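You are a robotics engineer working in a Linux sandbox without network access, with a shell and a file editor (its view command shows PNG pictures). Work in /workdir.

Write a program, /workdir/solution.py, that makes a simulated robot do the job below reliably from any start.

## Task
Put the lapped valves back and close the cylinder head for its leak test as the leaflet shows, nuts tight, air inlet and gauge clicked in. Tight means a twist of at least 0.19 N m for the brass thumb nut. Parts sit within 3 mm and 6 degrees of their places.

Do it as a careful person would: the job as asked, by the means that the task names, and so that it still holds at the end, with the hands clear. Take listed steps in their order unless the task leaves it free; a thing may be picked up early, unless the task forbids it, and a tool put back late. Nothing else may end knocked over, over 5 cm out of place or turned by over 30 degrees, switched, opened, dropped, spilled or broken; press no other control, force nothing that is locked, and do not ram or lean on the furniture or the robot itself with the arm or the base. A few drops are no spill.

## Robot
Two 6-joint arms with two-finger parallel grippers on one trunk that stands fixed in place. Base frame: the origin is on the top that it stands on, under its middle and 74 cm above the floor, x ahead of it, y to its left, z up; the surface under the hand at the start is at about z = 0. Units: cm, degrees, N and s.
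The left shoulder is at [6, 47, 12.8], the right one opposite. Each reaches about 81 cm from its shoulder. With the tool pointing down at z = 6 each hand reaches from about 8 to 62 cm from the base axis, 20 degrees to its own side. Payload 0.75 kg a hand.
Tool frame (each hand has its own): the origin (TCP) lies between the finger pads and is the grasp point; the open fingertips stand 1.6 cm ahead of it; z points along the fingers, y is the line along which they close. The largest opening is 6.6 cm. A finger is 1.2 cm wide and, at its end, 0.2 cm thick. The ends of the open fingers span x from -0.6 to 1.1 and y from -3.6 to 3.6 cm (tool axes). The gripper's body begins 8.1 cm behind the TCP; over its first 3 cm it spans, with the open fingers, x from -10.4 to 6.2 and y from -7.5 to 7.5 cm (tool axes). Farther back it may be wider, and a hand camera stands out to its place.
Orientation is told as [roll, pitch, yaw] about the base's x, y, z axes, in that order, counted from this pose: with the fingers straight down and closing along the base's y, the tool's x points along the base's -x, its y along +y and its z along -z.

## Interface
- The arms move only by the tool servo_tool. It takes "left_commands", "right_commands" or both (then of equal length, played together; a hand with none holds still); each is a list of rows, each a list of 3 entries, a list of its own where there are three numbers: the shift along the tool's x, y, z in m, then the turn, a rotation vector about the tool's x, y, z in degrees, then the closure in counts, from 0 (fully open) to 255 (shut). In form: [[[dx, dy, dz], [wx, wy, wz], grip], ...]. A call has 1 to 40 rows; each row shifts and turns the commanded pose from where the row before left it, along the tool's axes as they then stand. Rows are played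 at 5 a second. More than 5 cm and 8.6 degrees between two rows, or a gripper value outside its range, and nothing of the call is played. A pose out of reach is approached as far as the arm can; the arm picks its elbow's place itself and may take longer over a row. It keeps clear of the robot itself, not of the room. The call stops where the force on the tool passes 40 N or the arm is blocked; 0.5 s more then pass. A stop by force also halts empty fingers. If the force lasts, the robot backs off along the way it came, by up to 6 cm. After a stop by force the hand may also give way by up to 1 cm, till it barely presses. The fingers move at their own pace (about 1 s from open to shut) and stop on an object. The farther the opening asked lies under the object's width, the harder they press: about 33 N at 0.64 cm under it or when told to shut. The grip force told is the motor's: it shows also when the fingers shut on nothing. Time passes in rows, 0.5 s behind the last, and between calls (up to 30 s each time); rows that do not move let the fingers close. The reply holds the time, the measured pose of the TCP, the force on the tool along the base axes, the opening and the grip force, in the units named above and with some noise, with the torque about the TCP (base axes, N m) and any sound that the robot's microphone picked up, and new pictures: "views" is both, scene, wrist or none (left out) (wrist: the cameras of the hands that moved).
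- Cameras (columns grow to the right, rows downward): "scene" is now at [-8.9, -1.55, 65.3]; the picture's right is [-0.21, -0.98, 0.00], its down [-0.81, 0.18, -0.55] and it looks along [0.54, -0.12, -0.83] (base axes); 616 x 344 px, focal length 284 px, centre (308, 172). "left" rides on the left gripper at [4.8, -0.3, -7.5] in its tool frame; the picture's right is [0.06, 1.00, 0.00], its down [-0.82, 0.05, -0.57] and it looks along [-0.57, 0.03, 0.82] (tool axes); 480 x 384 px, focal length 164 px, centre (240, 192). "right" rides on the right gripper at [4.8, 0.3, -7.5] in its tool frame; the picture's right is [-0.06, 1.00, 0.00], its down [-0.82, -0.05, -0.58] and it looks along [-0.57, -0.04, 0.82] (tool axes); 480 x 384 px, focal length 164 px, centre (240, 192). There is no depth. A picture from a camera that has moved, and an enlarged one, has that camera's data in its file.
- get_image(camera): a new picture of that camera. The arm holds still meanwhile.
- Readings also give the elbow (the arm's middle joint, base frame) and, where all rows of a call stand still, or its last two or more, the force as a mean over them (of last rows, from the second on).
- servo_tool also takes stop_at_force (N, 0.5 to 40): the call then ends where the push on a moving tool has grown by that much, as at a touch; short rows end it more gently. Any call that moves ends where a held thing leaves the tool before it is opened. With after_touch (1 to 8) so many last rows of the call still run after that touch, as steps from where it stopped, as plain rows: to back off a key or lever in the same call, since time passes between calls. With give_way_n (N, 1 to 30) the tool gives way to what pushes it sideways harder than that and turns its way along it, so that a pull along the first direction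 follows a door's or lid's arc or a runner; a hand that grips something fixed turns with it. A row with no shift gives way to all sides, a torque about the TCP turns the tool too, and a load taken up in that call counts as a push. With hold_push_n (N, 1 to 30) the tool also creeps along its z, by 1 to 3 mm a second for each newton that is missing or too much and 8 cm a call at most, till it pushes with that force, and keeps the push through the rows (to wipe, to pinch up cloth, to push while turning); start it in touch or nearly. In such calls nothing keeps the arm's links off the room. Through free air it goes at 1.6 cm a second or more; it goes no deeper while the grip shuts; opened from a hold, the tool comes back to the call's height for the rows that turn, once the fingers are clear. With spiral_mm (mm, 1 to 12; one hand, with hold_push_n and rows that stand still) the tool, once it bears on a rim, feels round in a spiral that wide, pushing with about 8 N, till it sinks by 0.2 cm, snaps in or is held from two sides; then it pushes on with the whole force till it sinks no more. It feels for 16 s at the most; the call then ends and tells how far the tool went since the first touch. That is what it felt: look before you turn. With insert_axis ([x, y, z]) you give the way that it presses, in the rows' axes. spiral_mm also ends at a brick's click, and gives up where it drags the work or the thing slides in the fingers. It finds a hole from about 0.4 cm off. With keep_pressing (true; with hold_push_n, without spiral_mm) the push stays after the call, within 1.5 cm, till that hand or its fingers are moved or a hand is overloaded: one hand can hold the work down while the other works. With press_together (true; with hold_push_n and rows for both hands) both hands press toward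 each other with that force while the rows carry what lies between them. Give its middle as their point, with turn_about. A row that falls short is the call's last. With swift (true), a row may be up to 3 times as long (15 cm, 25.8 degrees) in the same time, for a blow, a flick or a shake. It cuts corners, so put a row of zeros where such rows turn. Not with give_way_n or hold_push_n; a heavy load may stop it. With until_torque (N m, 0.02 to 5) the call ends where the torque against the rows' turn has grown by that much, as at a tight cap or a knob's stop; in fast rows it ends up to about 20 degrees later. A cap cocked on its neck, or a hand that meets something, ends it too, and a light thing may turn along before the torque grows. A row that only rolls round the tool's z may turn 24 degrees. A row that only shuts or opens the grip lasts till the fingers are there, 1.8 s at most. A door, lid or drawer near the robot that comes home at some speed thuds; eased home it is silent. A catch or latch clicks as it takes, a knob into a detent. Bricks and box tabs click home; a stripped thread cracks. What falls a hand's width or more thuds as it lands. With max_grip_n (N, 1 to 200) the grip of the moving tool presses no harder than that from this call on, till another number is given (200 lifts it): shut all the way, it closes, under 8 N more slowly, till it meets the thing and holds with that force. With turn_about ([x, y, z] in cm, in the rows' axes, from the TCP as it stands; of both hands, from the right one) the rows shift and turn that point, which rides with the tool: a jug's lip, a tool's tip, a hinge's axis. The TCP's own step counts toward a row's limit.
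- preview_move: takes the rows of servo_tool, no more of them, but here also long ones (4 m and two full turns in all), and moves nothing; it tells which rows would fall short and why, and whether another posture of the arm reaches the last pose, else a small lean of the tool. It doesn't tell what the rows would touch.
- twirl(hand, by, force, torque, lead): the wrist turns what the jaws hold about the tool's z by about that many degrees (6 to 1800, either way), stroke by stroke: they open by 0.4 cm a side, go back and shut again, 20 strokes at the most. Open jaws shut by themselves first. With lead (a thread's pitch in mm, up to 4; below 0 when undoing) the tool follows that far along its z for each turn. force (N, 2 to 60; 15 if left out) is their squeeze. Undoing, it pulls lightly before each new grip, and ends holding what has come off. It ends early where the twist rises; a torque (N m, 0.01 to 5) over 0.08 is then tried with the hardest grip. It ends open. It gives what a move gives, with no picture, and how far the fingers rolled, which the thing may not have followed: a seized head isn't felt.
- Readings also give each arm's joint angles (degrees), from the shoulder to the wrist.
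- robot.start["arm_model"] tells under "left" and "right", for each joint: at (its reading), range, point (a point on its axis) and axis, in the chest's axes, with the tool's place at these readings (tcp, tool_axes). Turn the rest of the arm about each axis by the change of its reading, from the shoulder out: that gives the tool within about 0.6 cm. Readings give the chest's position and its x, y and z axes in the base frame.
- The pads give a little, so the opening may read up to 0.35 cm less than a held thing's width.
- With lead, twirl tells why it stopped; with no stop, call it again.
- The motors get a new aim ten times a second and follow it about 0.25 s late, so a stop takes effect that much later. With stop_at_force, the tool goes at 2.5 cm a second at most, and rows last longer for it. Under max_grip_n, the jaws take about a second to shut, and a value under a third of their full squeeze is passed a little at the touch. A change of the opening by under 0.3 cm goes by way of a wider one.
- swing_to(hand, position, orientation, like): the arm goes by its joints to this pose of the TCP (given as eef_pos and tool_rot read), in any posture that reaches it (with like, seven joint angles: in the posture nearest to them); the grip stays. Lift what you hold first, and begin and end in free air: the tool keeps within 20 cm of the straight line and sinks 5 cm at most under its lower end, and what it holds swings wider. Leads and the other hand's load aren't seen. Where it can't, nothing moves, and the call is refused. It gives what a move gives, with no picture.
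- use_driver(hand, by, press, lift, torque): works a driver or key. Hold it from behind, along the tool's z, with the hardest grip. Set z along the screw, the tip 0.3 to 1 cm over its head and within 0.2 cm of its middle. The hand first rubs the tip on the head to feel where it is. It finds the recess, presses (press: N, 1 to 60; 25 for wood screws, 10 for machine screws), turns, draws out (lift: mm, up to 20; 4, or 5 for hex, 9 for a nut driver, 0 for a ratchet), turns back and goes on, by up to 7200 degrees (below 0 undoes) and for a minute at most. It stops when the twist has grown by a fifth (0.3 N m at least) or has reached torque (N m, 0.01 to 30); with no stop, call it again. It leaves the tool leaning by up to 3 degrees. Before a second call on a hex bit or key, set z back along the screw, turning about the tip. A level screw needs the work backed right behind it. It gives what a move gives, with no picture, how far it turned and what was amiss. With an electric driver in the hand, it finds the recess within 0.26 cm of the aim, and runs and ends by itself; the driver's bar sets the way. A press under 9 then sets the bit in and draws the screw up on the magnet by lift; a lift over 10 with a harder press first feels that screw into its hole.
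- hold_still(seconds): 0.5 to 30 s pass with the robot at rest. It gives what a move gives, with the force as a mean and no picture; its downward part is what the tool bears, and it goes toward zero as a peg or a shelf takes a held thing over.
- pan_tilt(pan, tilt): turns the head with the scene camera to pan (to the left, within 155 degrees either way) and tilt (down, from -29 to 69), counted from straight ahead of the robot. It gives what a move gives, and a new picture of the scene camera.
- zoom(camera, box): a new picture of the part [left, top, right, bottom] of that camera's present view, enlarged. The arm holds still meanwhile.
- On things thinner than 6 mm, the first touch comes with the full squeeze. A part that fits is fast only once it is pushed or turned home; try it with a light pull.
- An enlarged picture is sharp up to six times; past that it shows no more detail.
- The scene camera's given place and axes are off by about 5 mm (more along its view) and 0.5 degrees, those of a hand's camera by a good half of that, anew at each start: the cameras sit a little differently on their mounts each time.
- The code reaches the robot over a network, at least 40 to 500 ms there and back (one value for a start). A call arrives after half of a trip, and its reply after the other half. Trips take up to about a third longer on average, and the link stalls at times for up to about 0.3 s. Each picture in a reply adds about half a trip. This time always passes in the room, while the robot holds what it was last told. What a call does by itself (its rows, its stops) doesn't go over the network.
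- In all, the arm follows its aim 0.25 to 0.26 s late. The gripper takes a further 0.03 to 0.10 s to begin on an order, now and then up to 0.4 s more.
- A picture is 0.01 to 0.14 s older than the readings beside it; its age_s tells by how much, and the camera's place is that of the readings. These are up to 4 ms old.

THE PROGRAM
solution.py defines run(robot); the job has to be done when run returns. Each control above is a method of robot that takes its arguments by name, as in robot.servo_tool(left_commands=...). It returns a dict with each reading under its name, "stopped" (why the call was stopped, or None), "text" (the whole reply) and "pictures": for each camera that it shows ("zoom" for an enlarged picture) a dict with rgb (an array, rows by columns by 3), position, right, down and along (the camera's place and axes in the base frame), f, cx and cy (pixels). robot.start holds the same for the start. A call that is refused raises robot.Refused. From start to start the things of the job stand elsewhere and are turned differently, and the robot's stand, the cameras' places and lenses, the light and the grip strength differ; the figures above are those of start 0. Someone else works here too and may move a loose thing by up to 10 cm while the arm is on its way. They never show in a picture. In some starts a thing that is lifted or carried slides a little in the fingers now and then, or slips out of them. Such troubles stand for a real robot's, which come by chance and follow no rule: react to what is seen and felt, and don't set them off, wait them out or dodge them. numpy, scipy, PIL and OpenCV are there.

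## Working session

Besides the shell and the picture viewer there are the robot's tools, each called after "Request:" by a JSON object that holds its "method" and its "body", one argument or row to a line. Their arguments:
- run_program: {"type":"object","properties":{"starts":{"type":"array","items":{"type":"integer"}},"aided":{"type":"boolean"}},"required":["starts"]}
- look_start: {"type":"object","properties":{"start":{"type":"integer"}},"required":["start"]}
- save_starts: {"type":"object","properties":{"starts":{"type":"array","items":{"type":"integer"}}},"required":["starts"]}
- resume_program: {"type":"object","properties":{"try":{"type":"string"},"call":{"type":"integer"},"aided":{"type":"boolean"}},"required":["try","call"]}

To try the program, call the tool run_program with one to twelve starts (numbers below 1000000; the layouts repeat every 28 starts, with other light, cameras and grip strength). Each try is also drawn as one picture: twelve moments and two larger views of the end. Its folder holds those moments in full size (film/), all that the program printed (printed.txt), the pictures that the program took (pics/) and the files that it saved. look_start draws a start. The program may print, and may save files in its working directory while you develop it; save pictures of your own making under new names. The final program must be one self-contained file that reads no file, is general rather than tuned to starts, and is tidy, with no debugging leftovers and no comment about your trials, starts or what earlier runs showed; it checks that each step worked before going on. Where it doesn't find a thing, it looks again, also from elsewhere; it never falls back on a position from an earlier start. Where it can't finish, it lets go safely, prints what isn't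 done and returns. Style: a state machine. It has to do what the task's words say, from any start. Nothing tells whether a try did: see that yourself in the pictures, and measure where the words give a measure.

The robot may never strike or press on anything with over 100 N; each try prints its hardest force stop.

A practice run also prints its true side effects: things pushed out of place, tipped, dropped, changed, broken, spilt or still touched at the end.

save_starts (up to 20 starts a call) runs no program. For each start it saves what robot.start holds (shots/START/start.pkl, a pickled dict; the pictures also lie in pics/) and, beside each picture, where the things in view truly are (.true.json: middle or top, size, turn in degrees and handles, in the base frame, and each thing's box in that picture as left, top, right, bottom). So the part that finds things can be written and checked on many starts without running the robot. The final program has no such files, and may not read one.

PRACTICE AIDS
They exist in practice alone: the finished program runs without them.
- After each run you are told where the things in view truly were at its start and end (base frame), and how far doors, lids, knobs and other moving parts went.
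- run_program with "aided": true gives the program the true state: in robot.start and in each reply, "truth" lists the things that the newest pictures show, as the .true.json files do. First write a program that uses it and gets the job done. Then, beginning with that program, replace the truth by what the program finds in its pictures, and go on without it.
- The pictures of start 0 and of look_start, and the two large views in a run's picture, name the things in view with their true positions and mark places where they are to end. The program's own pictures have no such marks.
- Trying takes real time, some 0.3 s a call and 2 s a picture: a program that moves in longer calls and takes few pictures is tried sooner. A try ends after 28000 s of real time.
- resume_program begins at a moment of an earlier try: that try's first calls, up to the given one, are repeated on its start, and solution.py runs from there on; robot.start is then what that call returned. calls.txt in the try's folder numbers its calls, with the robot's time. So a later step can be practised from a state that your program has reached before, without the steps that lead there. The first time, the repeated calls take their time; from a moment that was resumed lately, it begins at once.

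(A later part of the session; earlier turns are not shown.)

```bash
cd /workdir && wc -l src/*.py
```

```text
    92 src/10_geometry.py
   255 src/20_arm.py
   192 src/30_edges.py
   170 src/35_shapes.py
    77 src/40_models.py
    49 src/45_gripper.py
   153 src/50_kinds.py
   196 src/55_bench.py
   142 src/60_sight.py
    98 src/65_survey.py
   230 src/70_find.py
   163 src/75_close.py
   189 src/80_plan.py
   401 src/90_job.py
  2407 total
```

```bash
cd /workdir && cat src/75_close.py
```

```text
# --------------------------------------------------------------------------------------------
# Close looks: at a part before it is taken, at a part in the fingers, and at the head
# --------------------------------------------------------------------------------------------

PRESENT = 0.32


def straightened(thing):
    """The thing's pose, tipped to the nearest of the tilts at which it rests on a level top."""
    tilt, axis = np.radians(thing.usual_tilt), thing.pose[:3, 2]
    return turned(thing, turn_between(axis, level(heading(axis)) * np.sin(tilt) + EZ * np.cos(tilt)))


def dropped(thing, bench):
    """The pose in which the thing would come to rest on what is under it."""
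    kind, placed = thing.kind, straightened(thing)
    if thing.usual_tilt in (0, 180):
        return shifted(placed, EZ * (bench.support(thing.middle) - apply(placed, kind.corners)[:, 2].min()))
    along = np.linspace(0.02, kind.shape.heights[-1] - 0.02, 18)
    least = kind.shape.radius(along) + [bench.support(point) for point in apply(placed, np.outer(along, EZ))]
    slope = min(np.arange(-0.5, 0.5, 0.01), key=lambda slope: (least - slope * (along - kind.centre[2])).max())
    axis = placed[:3, 2]
    placed = turned(Thing(kind, placed), turn_between(axis, level(heading(axis)) + slope * EZ))
    return shifted(placed, EZ * (least - apply(placed, np.outer(along, EZ))[:, 2]).max())


def settle(thing, views, bench):
    """Fit a thing again: at rest on its support, straight but higher or lower, or anyhow; the first is likeliest.

    Returns the merit of the fit.
    """
    kind, view, fits = thing.kind, views[-1], []
    for belief, guess, lift, tip in [(1, dropped(thing, bench), 0.12, 0.6), (0.92, straightened(thing), 0.6, 0.6),
                                     (0.84, thing.pose, 0.6, 6)]:
        middle = apply(guess, kind.middle)
        guess = shifted(guess, view.on_plane(view.project(thing.middle), middle[2]) - middle)
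        placed, share = locate(kind.shape, [guess], views, resting(thing, 1, lift, tip), 0.35, 2)
        fits.append((belief * share * (0.5 if apply(placed, kind.corners)[:, 2].min() < -0.25 else 1), placed))
    merit, placed = max(fits, key=lambda entry: entry[0])
    thing.move_to(placed)
    return merit


def end_for_end(thing):
    """The pose of a turned part with its ends changed over."""
    placed = thing.pose @ pose(thing.kind.middle, turn(180 * EX)) @ pose(-thing.kind.middle)
    return shifted(placed, (apply(thing.pose, thing.kind.centre) - apply(placed, thing.kind.centre)) * [1, 1, 0])


def close_fits(thing, view, bench):
    """Fits of a thing seen from afar to a close view, from the poses that it might truly have."""
    kind, across = thing.kind, unit(np.cross(EZ, thing.pose[:3, 2]))
    if min(thing.tilt, 180 - thing.tilt) < 18:
        starts = [(straightened(thing), [EZ * swing for swing in ((0,) if kind.round else (0, -5, 5))], 0.6, 2)]
        if kind is not DOWELS and bench.near_loss(thing.middle):
            tips = [level(way) * (18 if kind.round else 9) for way in range(0, 360, 60)]
            starts += [(shifted(thing.pose, EZ * lift), [0 * EZ] + tips, 1.0, 8) for lift in (0, 1)]
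    else:
        starts = [(dropped(thing, bench), [EZ * swing for swing in (0, -7, 7)], 0.15, 1),
                  (thing.pose, [EZ * swing + across * tip for swing in (0, -7, 7) for tip in (0, -10, 10)], 0.6, 6)]
    for placed, turns, lift, tip in starts:
        seen = Thing(kind, placed, near=True)
        guesses = [turned(seen, turn(vector)) for vector in turns]
        seen.move_to(locate(kind.shape, guesses, [view], resting(seen, 2.0, lift, tip), 2.0, 4)[0])
        seen.merit = thing.merit * settle(seen, [view], bench)
        yield seen


def see_part(hand, bench, thing):
    """Look at a loose part from some way off. Returns the view and the part as it truly lies, or None for it.

    The more often it has been sighted here, the less it takes to believe it.
    """
    view = snapshot(hand, surround(thing.corners, 2.0))
    kinds = [kind for kind in VALVES if bench.missing(kind)] if thing.kind in VALVES else [thing.kind]
    options = [Thing(kind, thing.pose) for kind in kinds]
    if 180 in thing.kind.tilts:
        options.append(Thing(thing.kind, end_for_end(thing), 0.8 if thing.tilt < 135 else 1))
    fits = [seen for option in options for seen in close_fits(option, view, bench)]
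    for seen in fits:
        seen.merit *= likeness(view, hand.white, seen) ** 0.5
    best = max(fits, key=lambda seen: seen.merit)
    return view, best if best.merit > PRESENT * 0.8 ** sum(map(thing.matches, bench.mistakes)) else None


def see_part_again(hand, bench, thing, first_view):
    """Look at a part from just above it. Returns whether it is still there."""
    view = snapshot(hand, surround(thing.corners, 0.7))
    placed, share = locate(thing.kind.shape, [thing.pose], [view], resting(thing, 0.3, 0.15, 2, 3), 0.4, 2)
    if share < PRESENT - 0.05:
        return False
    thing.move_to(placed)
    settle(thing, [first_view, view], bench)
    return True


def borne_out(shape, placed, view):
    """How many of a placed shape's edge points the view shows."""
    offsets, weights, _ = edge_terms(shape, placed, view, 2)
    return float(weights @ np.exp(-(offsets / 1.5) ** 2))


def see_load(hand, load, hold):
    """Measure how a part sits in the fingers: as before, slid down, shifted or swung. Returns the share of edges found.

    Seen from its end, a short turned part looks alike in many poses, so a change must show the more clearly.
    """
    kind, shape = load.kind, load.kind.shape
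    view = snapshot(hand, surround(apply(hand.tool @ load.pose, kind.corners), 1.0))
    guess, frame = hand.tool @ load.pose, pose(hold.centre, load.pose[:3, :3].T)
    play, stubby = 6 if kind in VALVES else 1, kind.round and kind not in VALVES

    def swung(*turns):
        return [guess @ frame @ pose(rotation=turn(w)) @ inverse(frame) for w in turns]

    def best(guesses, slide, swing, radius):
        return locate(shape, guesses, [view], leeway((slide, 0.1, slide), (play, swing, play), frame), radius, 4)

    alike = [guess] + (swung((0, 8, 0), (0, -8, 0), (5, 0, 5), (-5, 0, -5)) if kind in VALVES else [])
    down = unit(hand.tool[:3, 1] * hand.tool[2, 1] - EZ)
    placed, share = best(alike, 0.08, 2 * play, 0.4)
    rivals = [(best([shifted(p, down * d) for p in alike for d in (0.35, 0.7, 1.05)], 0.08, 2 * play, 0.25), 0.05, 1.25),
              (best(alike, 0.5, 2 * play, 1.2), 0.15 if stubby else 0.08, 1.15),
              (best(swung(*[(0, way * angle, 0) for angle in (8, 18, 30, 45, 60) for way in (1, -1)]), 0.4, 8, 0.8),
               *((0.2, 1.6) if stubby else (0.06, 1.1)))]
    for (other, other_share), gain, ratio in rivals:
        if other_share > share + gain and borne_out(shape, other, view) > ratio * borne_out(shape, placed, view):
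            placed, share = other, other_share
    if share > PRESENT - 0.1:
        load.move_to(inverse(hand.tool) @ placed)
    return share


def see_head(hand, bench, screen):
    """The view and the head's pose as the hand sees it now; screen is a thing that hides some of it."""
    view = snapshot(hand, surround(apply(bench.head, DECK.piece[0]), 0.5))
    shape = Group([bench.assembly()], [(screen.kind.shape, inverse(bench.head) @ screen.pose)])
    head, share = locate(shape, [bench.head], [view], leeway(0.2, 0.4), 0.4, 2)
    return view, head if share > PRESENT else bench.head


def step_aside(hand, bench, angle):
    """Open the fingers and take the camera outward, at this angle to its own side, to see the head aslant."""
    obstacles, outward = bench.obstacles(), heading(hand.tool[:3, 0])
    tools = [shifted(hand.tool, 1.2 * EZ + 4.5 * level(outward + angle + more)) for more in (0, 45, -45, 180)]
    for tool in tools:
        q = hand.joints_for(tool)
        if joint_margin(q) > 4 and all(obstacles.arm_clearance(hand, p, hand.gap + 1.5) > 0.3 for p in between(hand.q, q, 1.5)[1:]):
            hand.grip = counts(hand.gap + 1.5)
            hand.line(tool)
            return


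def see_fitted(hand, bench, kind, place, highest):
    """Look for a part at or above its place in the head's frame. Returns its pose there and the share of edges found."""
    view, head = see_head(hand, bench, Thing(kind, bench.head @ place))
    fits = []
    for height in np.arange(0, highest, 0.3):
        guess = shifted(place, EZ * height)
        shape = Group([kind.shape], [(bench.assembly(), inverse(guess))])
        placed, share = fit(shape, head @ guess, [view], leeway((0.08, 0.08, 0.15), 1.0), (5, 4, 3, 2, 2))
        fits.append((share + 0.08 * (height == 0), inverse(head) @ placed, share))
    return max(fits, key=lambda entry: entry[0])[1:]
```

```bash
cd /workdir && cat src/90_job.py
```

```text
# --------------------------------------------------------------------------------------------
# The job, as a state machine
# --------------------------------------------------------------------------------------------

SURVEY_ANGLES = [(-18, 54), (-34, 50), (0, 50)]
MOST_STEPS, MOST_TROUBLES = 160, 10
OFFSETS = [(0, 0), (0, 0), (0.11, 0), (-0.11, 0), (0, 0.11), (0, -0.11)]
STROKE_END, NUT_OPEN, NUT_SOFT, NUT_FINGERTIPS = 160, 3.0, 2.0, 2.3
SEATED_TWIST, TIGHT_TWISTS = 0.15, (0.32, 0.27, 0.27, 0.25, 0.24, 0.23)

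State = enum.Enum("State", "SURVEY CALIBRATE CHOOSE SEARCH APPROACH GRASP CARRY SET_DOWN INSERT SCREW TIGHTEN "
                           "CLICK RELEASE VERIFY RECOVER FINISH END")


class Job:
    """Each state is a method that does one step, checks it, and returns the next state."""

    def __init__(self, robot):
        self.robot, self.bench, self.dice = robot, Bench(), np.random.default_rng(1)
        self.hands = [Hand(robot, "right"), Hand(robot, "left")]
        self.hand, self.todo = self.hands[0], list(SEATS)
        self.plan = self.load = self.target = self.release_height = None
        self.steps = self.rounds = self.troubles = self.misses = self.strokes = self.twist = 0
        self.on_stud = self.at_seat = False

    def run(self):
        state = State.SURVEY
        while state is not State.END:
            self.steps += 1
            if state is not State.FINISH and (self.steps > MOST_STEPS or self.troubles > MOST_TROUBLES):
                state = State.FINISH
            try:
                state = getattr(self, state.name.lower())()
            except Exception as trouble:
                print(f"{state.name.lower()}: {trouble}")
                self.troubles += 1
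                self.hand.wariness += 0.15 * ("out of reach" in str(trouble))
                state = State.END if state is State.FINISH else State.SURVEY if self.bench.head is None else State.RECOVER
        print("Not done: " + ", ".join(seat.name for seat in self.todo) if self.todo else "All parts are fitted.")

    # ---- Helpers

    def go(self, q):
        margin = UNCALIBRATED * (self.hand.white is None)
        self.hand.follow(route(self.hand, q, self.bench.obstacles(margin=margin), self.load))

    def park(self):
        self.hand.grip = 0
        if np.abs(self.hand.q - PARKED[self.hand.side]).max() > 5:
            self.go(PARKED[self.hand.side])

    def use(self, hand):
        if hand is not self.hand:
            self.park()
            self.hand = hand

    def holding(self):
        return self.load is not None and self.hand.gap > 0.5 * self.plan.hold.width - 0.05

    def check_load(self):
        if not self.holding():
            raise Interrupted(f"the {self.load.kind.name} has left the fingers")

    def height(self):
        """How far the load's foot is above its place."""
        return apply(self.hand.tool, self.load.pose[:3, 3])[2] - self.target[2, 3]

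    def off_centre(self):
        """How far the load's foot is to one side of its place."""
        return np.linalg.norm((apply(self.hand.tool, self.load.pose[:3, 3]) - self.target[:3, 3])[:2])

    def clicked(self):
        return self.at_seat and self.load.kind in PLUGS and any(sound in self.hand.heard for sound in ("snap", "click"))

    def tool_for(self, offset):
        """The tool pose that has the load this far off its place; a round one keeps its spin."""
        place, now = shifted(self.target, offset), self.hand.tool @ self.load.pose
        if self.load.kind.round:
            place = pose(place[:3, 3], turn_between(now[:3, 2], place[:3, 2]) @ now[:3, :3])
        return place @ self.load.into

    def lower_to(self, height, offset=(0, 0)):
        self.hand.line(self.tool_for([*offset, height]), 0.5, learn=False)

    def forget(self, thing):
        """The thing is not where it was taken to be: look round there next."""
        self.bench.loose.remove(thing)
        self.bench.mistakes.append(thing)
        if thing.merit > 0.45:
            self.bench.lose(thing.middle, 12)
        else:
            self.bench.suspect(thing.middle, 8, 0.3)
        return State.SEARCH

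    # ---- Finding out where things are

    def survey(self):
        for hand in self.hands:
            hand.follow(between(hand.q, PARKED[hand.side], 6))
        found = any(survey_scene(self.robot, self.bench, pan, tilt) for pan, tilt in SURVEY_ANGLES)
        return State.CALIBRATE if found else State.FINISH

    def calibrate(self):
        calibration, first = Calibration(self.hand, self.bench), self.hand is self.hands[0]
        if calibration.run() or calibration.run():
            return State.SEARCH if first else State.CHOOSE
        if first:
            return State.FINISH
        self.hands.remove(self.hand)
        return State.CHOOSE

    def search(self):
        self.use(self.hands[0])
        look_over(self.hand, self.bench, self.bench.most_doubtful(), self.dice)
        return State.CHOOSE

    def choose(self):
        """Pick the part for the next seat, the hand for it and the hold."""
        self.rounds += 1
        if not self.todo:
            return State.FINISH
        if self.hands[0].white is None:
            return State.CALIBRATE
        seats = [seat for seat in self.todo if seat is self.todo[0] or seat.kind in VALVES]
        known = [(thing, seat) for seat in seats for thing in self.bench.candidates(seat.kind)]
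        options = [(thing, seat) for thing, seat in known
                   if thing.merit > (0.28 if self.rounds > 6 else 0.36 if thing.near or self.rounds > 3 else 0.44)]
        plans = [direct_plan(self.hands, thing, seat, self.bench.head, self.bench.obstacles(thing), 2 * DETOUR)
                 for thing, seat in options]
        self.plan = cheapest(plans) or cheapest(plan_for(self.hands, thing, seat, self.bench) for thing, seat in options)
        self.plan = self.plan or cheapest(clearing_plan(self.hands, thing, self.bench) for thing, _ in options
                                          if thing.near and thing.merit > 0.42)
        if self.plan is None:
            if any(thing.near for thing, _ in options):
                self.bench.daring = min(self.bench.daring + 0.15, 0.3)
            for thing, _ in known:
                thing.merit *= 0.9
                self.bench.suspect(thing.middle, 6, 3 * (self.rounds % 3 == 1))
            return State.SEARCH
        self.use(self.plan.hand)
        return State.APPROACH if self.hand.white is not None else State.CALIBRATE

    # ---- Taking a part

    def approach(self):
        """Bring the open fingers round the part, looking at it twice on the way."""
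        hand, bench, thing, hold = self.hand, self.bench, self.plan.thing, self.plan.hold
        hand.grip = 0
        self.go(hand.joints_for(backed(thing.pose @ hold.tool, LOOK_BACK)))
        view, seen = see_part(hand, bench, thing)
        if seen is None:
            return self.forget(thing)
        planned = take_cost(hand, thing, hold, bench.obstacles(thing))
        as_expected = seen.kind is thing.kind and angle_between(seen.pose[:3, 2], thing.pose[:3, 2]) < 12
        bench.correct(thing, seen)
        if not as_expected or take_cost(hand, thing, hold, bench.obstacles(thing)) > planned + 2:
            return State.CHOOSE
        hand.grip = counts(open_gap(hold.width))
        jutting = FINGER_END - apply(inverse(hold.tool), thing.kind.corners)[:, 2].min()
        hand.reach(backed(thing.pose @ hold.tool, np.clip(jutting + 0.8, 2.0, 3.2)), 0.3)
        if not see_part_again(hand, bench, thing, view):
            hand.line(backed(hand.tool, 3))
            return self.forget(thing)
        hand.reach(thing.pose @ hold.tool, 0.3, 1.2)
        if difference(hand.tool, thing.pose @ hold.tool)[2] > 0.4 * hold.depth:
            hand.line(thing.pose @ hold.tool)
        return State.GRASP

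    def grasp(self):
        hand, thing, hold = self.hand, self.plan.thing, self.plan.hold
        hand.set_gap(0)
        for seat in self.todo:
            if thing.kind in VALVES and seat.kind in VALVES and abs(hand.gap + 0.15 - seat.kind.grips[0][2]) < 0.12:
                self.plan.seat = seat if self.plan.seat in SEATS else self.plan.seat
                thing.kind, hold.width = seat.kind, seat.kind.grips[0][2]
        if not -min(0.42, 0.6 * hold.width) < hand.gap - hold.width < 0.15:
            hand.set_gap(open_gap(hold.width))
            hand.line(backed(hand.tool, 4))
            thing.fumbles += 1
            return State.CHOOSE if thing.fumbles < 3 else self.forget(thing)
        inside = inverse(hand.tool) @ thing.pose
        self.load = Thing(thing.kind, shifted(inside, -EY * apply(inside, hold.centre)[1]))
        self.bench.loose.remove(thing)
        self.misses, self.bench.daring = 0, 0.0
        on_head = thing.middle[2] > TALLEST_PART
        hand.line(shifted(hand.tool, 4.5 * EZ) if on_head else lifted(hand.tool), 1.2, learn=False)
        self.check_load()
        see_load(hand, self.load, hold)
        return State.CARRY

    def carry(self):
        """Bring the part over its seat, and measure both."""
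        hand, bench, load, plan = self.hand, self.bench, self.load, self.plan
        place, self.at_seat = bench.head @ plan.seat.pose, False
        cost, spin, self.release_height = best_fitting(hand, plan.seat, load.into, plan.hold.width, bench.head,
                                                       bench.obstacles())
        if plan.seat in SEATS and (cost > BARRED + 4 or self.misses >= len(OFFSETS)):
            plan.seat = way_station(bench, hand, load, plan.hold.width)
            return State.CARRY
        tool = place @ flat(0, 0, 0, spin) @ load.into
        tool = shifted(tool, EZ * plan.seat.look)
        aside = 8 * tool[:3, 1] + 0.5 * EZ if plan.seat.kind is PLATES and plan.seat in SEATS else 0 * EZ
        aside = max((aside, aside * [-1, -1, 1]), key=lambda shift: min(joint_margin(hand.joints_for(shifted(tool, shift))), 12))
        self.go(hand.joints_for(shifted(tool, aside)))
        self.check_load()
        see_load(hand, load, plan.hold)
        if plan.seat not in SEATS:
            self.target = place
            return State.SET_DOWN
        _, head = see_head(hand, bench, Thing(load.kind, hand.tool @ load.pose))
        self.target = head @ bench.place_of(plan.seat)
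        if aside.any():
            hand.line(tool)
        return State.INSERT

    def set_down(self):
        """Put the part on the bench, to take it again with a better hold."""
        hand, load = self.hand, self.load
        self.lower_to(-0.15)
        hand.set_gap(open_gap(self.plan.hold.width))
        self.bench.loose.append(Thing(load.kind, shifted(hand.tool @ load.pose, -EZ * self.height()), 0.9, True))
        self.load = None
        hand.line(backed(hand.tool, 4), 1.5)
        return State.CHOOSE

    # ---- Fitting it

    def insert(self):
        """Line the part up and feel whether it goes in; if not, lift it and try a little to one side."""
        hand, load, seat = self.hand, self.load, self.plan.seat
        foot, offset = load.pose[:3, 3], OFFSETS[self.misses]
        self.at_seat, hand.heard = True, ""
        hand.reach(self.tool_for([*offset, seat.hover]), 0.35, 1.2)
        hand.trim(foot, self.target[:3, 3] + [*offset, seat.entry], 0.09 if load.kind in VALVES else 0.045)
        self.check_load()
        for push in (self.height() - seat.entry + 0.6, 0.4):
            hand.sink(foot, push)
            if self.off_centre() > 0.45:
                break
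            if self.height() < seat.entry - (0.22 if load.kind is NUTS else 0.35):
                return State.SCREW if load.kind is NUTS else State.CLICK if load.kind in PLUGS else State.RELEASE
        return self.miss()

    def miss(self):
        self.misses += 1
        self.hand.line(self.tool_for([0, 0, self.plan.seat.look]), 1.0, learn=False)
        return State.CARRY

    def screw(self):
        """Run the nut down in strokes of the wrist, with a grip so soft that it slips at the seat."""
        hand = self.hand
        if not self.on_stud:
            self.on_stud, self.load, self.strokes, self.misses = True, None, 0, 0
            hand.roll(min(STROKE_END - hand.q[5], 200), 0)
        while self.strokes < 10:
            self.regrip_nut()
            self.strokes += 1
            try:
                hand.roll(STROKE_END - hand.command[5], NUT_SOFT, until_torque=SEATED_TWIST)
            except Interrupted as stop:
                if "torque" not in str(stop):
                    raise
                return State.TIGHTEN
            if hand.gap < NUT_SOFT + 0.1:
                self.on_stud = False
                return State.RELEASE
            if hand.twist > SEATED_TWIST + 0.05:
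                return State.TIGHTEN
        return State.TIGHTEN

    def over_nut(self):
        """The tool pose that has the fingers round the nut, with the wrist rolled as it is."""
        rotation = self.hand.tool[:3, :3]
        return pose(self.target[:3, 3] + EZ * (NUT_FINGERTIPS + FINGER_END), turn_between(rotation[:, 2], -EZ) @ rotation)

    def off_nut(self):
        return np.linalg.norm(difference(self.hand.tool, self.over_nut())[:2])

    def regrip_nut(self):
        """Let the nut go, wind the wrist back and centre it over the stud; if it has strayed, from above."""
        hand, strayed = self.hand, self.off_nut() > 0.4
        if strayed:
            hand.set_gap(max(NUT_OPEN, hand.gap))
            hand.line(shifted(hand.tool, EZ * (difference(hand.tool, self.over_nut())[2] + 2.5)), 1.2, learn=False)
        hand.roll(-STROKE_END - hand.command[5], NUT_OPEN, learn=True)
        if strayed:
            hand.reach(shifted(self.over_nut(), 2.5 * EZ), 0.2)
        error = difference(hand.tool, self.over_nut())
        if np.linalg.norm(error[:2]) > 0.13 or abs(error[2]) > 0.2 or np.linalg.norm(error[3:]) > 1.5:
            hand.line(self.over_nut())

    def tighten(self):
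        """Turn on in small steps with the hardest grip till the twist is enough; a weak hand aims lower each time.

        Where the pads slip over the knurl the twist rises and falls, so its peak is what counts.
        """
        hand, peak = self.hand, 0.0
        if hand.q[5] > STROKE_END - 35 or self.misses or self.off_nut() > 0.35:
            self.regrip_nut()
        for _ in range(10):
            hand.roll(3.5, 0)
            if hand.gap < NUT_SOFT + 0.1 or self.off_nut() > 0.45:
                break
            peak = max(peak, hand.twist)
            if hand.twist > max(self.twist, TIGHT_TWISTS[-1]) + 0.01:
                again = [self.robot.hold_still(seconds=0.5)[hand.side + "_torque"][2] for _ in range(3)]
                self.twist = max(self.twist, np.mean(again + [hand.twist]))
            if self.twist > TIGHT_TWISTS[0]:
                break
        self.misses += 1
        if self.twist > TIGHT_TWISTS[min(self.misses, len(TIGHT_TWISTS) - 1)]:
            self.on_stud = False
            return State.RELEASE
        self.strokes = min(self.strokes, 8)
        return State.FINISH if self.misses > 9 else State.TIGHTEN if peak > SEATED_TWIST + 0.05 else State.SCREW

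    def click(self):
        """Push the part home till its catch is heard."""
        for height in (0.2, -0.3, -0.6, -0.9, -1.2):
            self.lower_to(height)
            if self.clicked():
                return State.RELEASE
        return self.miss()

    def release(self):
        hand = self.hand
        if self.load is not None and self.load.kind not in PLUGS:
            self.lower_to(self.release_height - 0.15 * (self.load.kind is PLATES))
            if self.height() > self.release_height + 0.45:
                self.lower_to(self.release_height - 0.3)
            if self.height() > self.release_height + 0.45 or self.off_centre() > 0.45:
                return self.miss()
        self.load, self.misses = None, 0
        hand.set_gap(min(self.plan.hold.width + 0.7, FULL_GAP))
        hand.line(shifted(backed(hand.tool, 2.5), EZ * 1.5), 1.5, learn=False)
        return State.VERIFY

    def verify(self):
        """Look whether the part sits in its place; before giving it up, look from other sides."""
        hand, bench, seat = self.hand, self.bench, self.plan.seat
        place, kind = bench.place_of(seat), seat.kind
        if self.misses or kind is DOWELS:
            step_aside(hand, bench, 70 * (0, 1, -1)[self.misses % 3])
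        placed, share = see_fitted(hand, bench, kind, place, seat.entry + 0.4)
        seen, seated = share > seat.evidence, placed[2, 3] - place[2, 3] < (1.4 if kind is SEALS else 0.3)
        if not (seen and seated) and self.misses < 2:
            self.misses += 1
            return State.VERIFY
        tight, self.misses, self.twist = self.twist > TIGHT_TWISTS[-1], 0, 0
        if seen and kind is NUTS and not (seated and tight):
            self.on_stud, self.strokes = True, 0
            return State.SCREW
        self.at_seat = False
        if not seen:
            bench.lose(bench.head[:3, 3], 18)
        elif not seated:
            bench.loose.append(Thing(kind, bench.head @ placed, 1.5, True))
        else:
            bench.fitted.append(Thing(kind, place if kind.round else flat(*placed[:2, 3], place[2, 3], heading(placed[:, 0]))))
            bench.name_valves()
            self.todo.remove(seat)
            self.steps = self.rounds = self.troubles = 0
            print(f"Fitted: {seat.name}")
        return State.CHOOSE

    # ---- Trouble, and the end

    def recover(self):
        """Get clear after a move that was stopped, and go on from what the hand then holds."""
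        hand = self.hand
        hand.note(self.robot.hold_still(seconds=0.5), False)
        if self.on_stud:
            return State.SCREW
        if self.holding() and self.clicked():
            return State.RELEASE
        if self.holding():
            self.misses += 1
            hand.line(shifted(hand.tool, 1.5 * EZ), learn=False)
            return State.CARRY
        if self.load is not None and not self.at_seat:
            self.bench.lose(hand.tool[:3, 3], 11)
        self.load, self.misses = None, 0
        hand.set_gap(open_gap(max(hand.gap, 0)))
        hand.line(lifted(hand.tool), learn=False)
        return State.VERIFY if self.at_seat else State.CHOOSE

    def finish(self):
        """Lay down whatever is still held, and take the hands clear."""
        if self.holding():
            self.plan.seat = way_station(self.bench, self.hand, self.load, self.plan.hold.width)
            self.carry()
            self.set_down()
        if self.bench.head is not None:
            self.load = None
            self.hand.set_gap(open_gap(max(self.hand.gap, 0)))
            self.park()
        return State.END


def run(robot):
    Job(robot).run()
```

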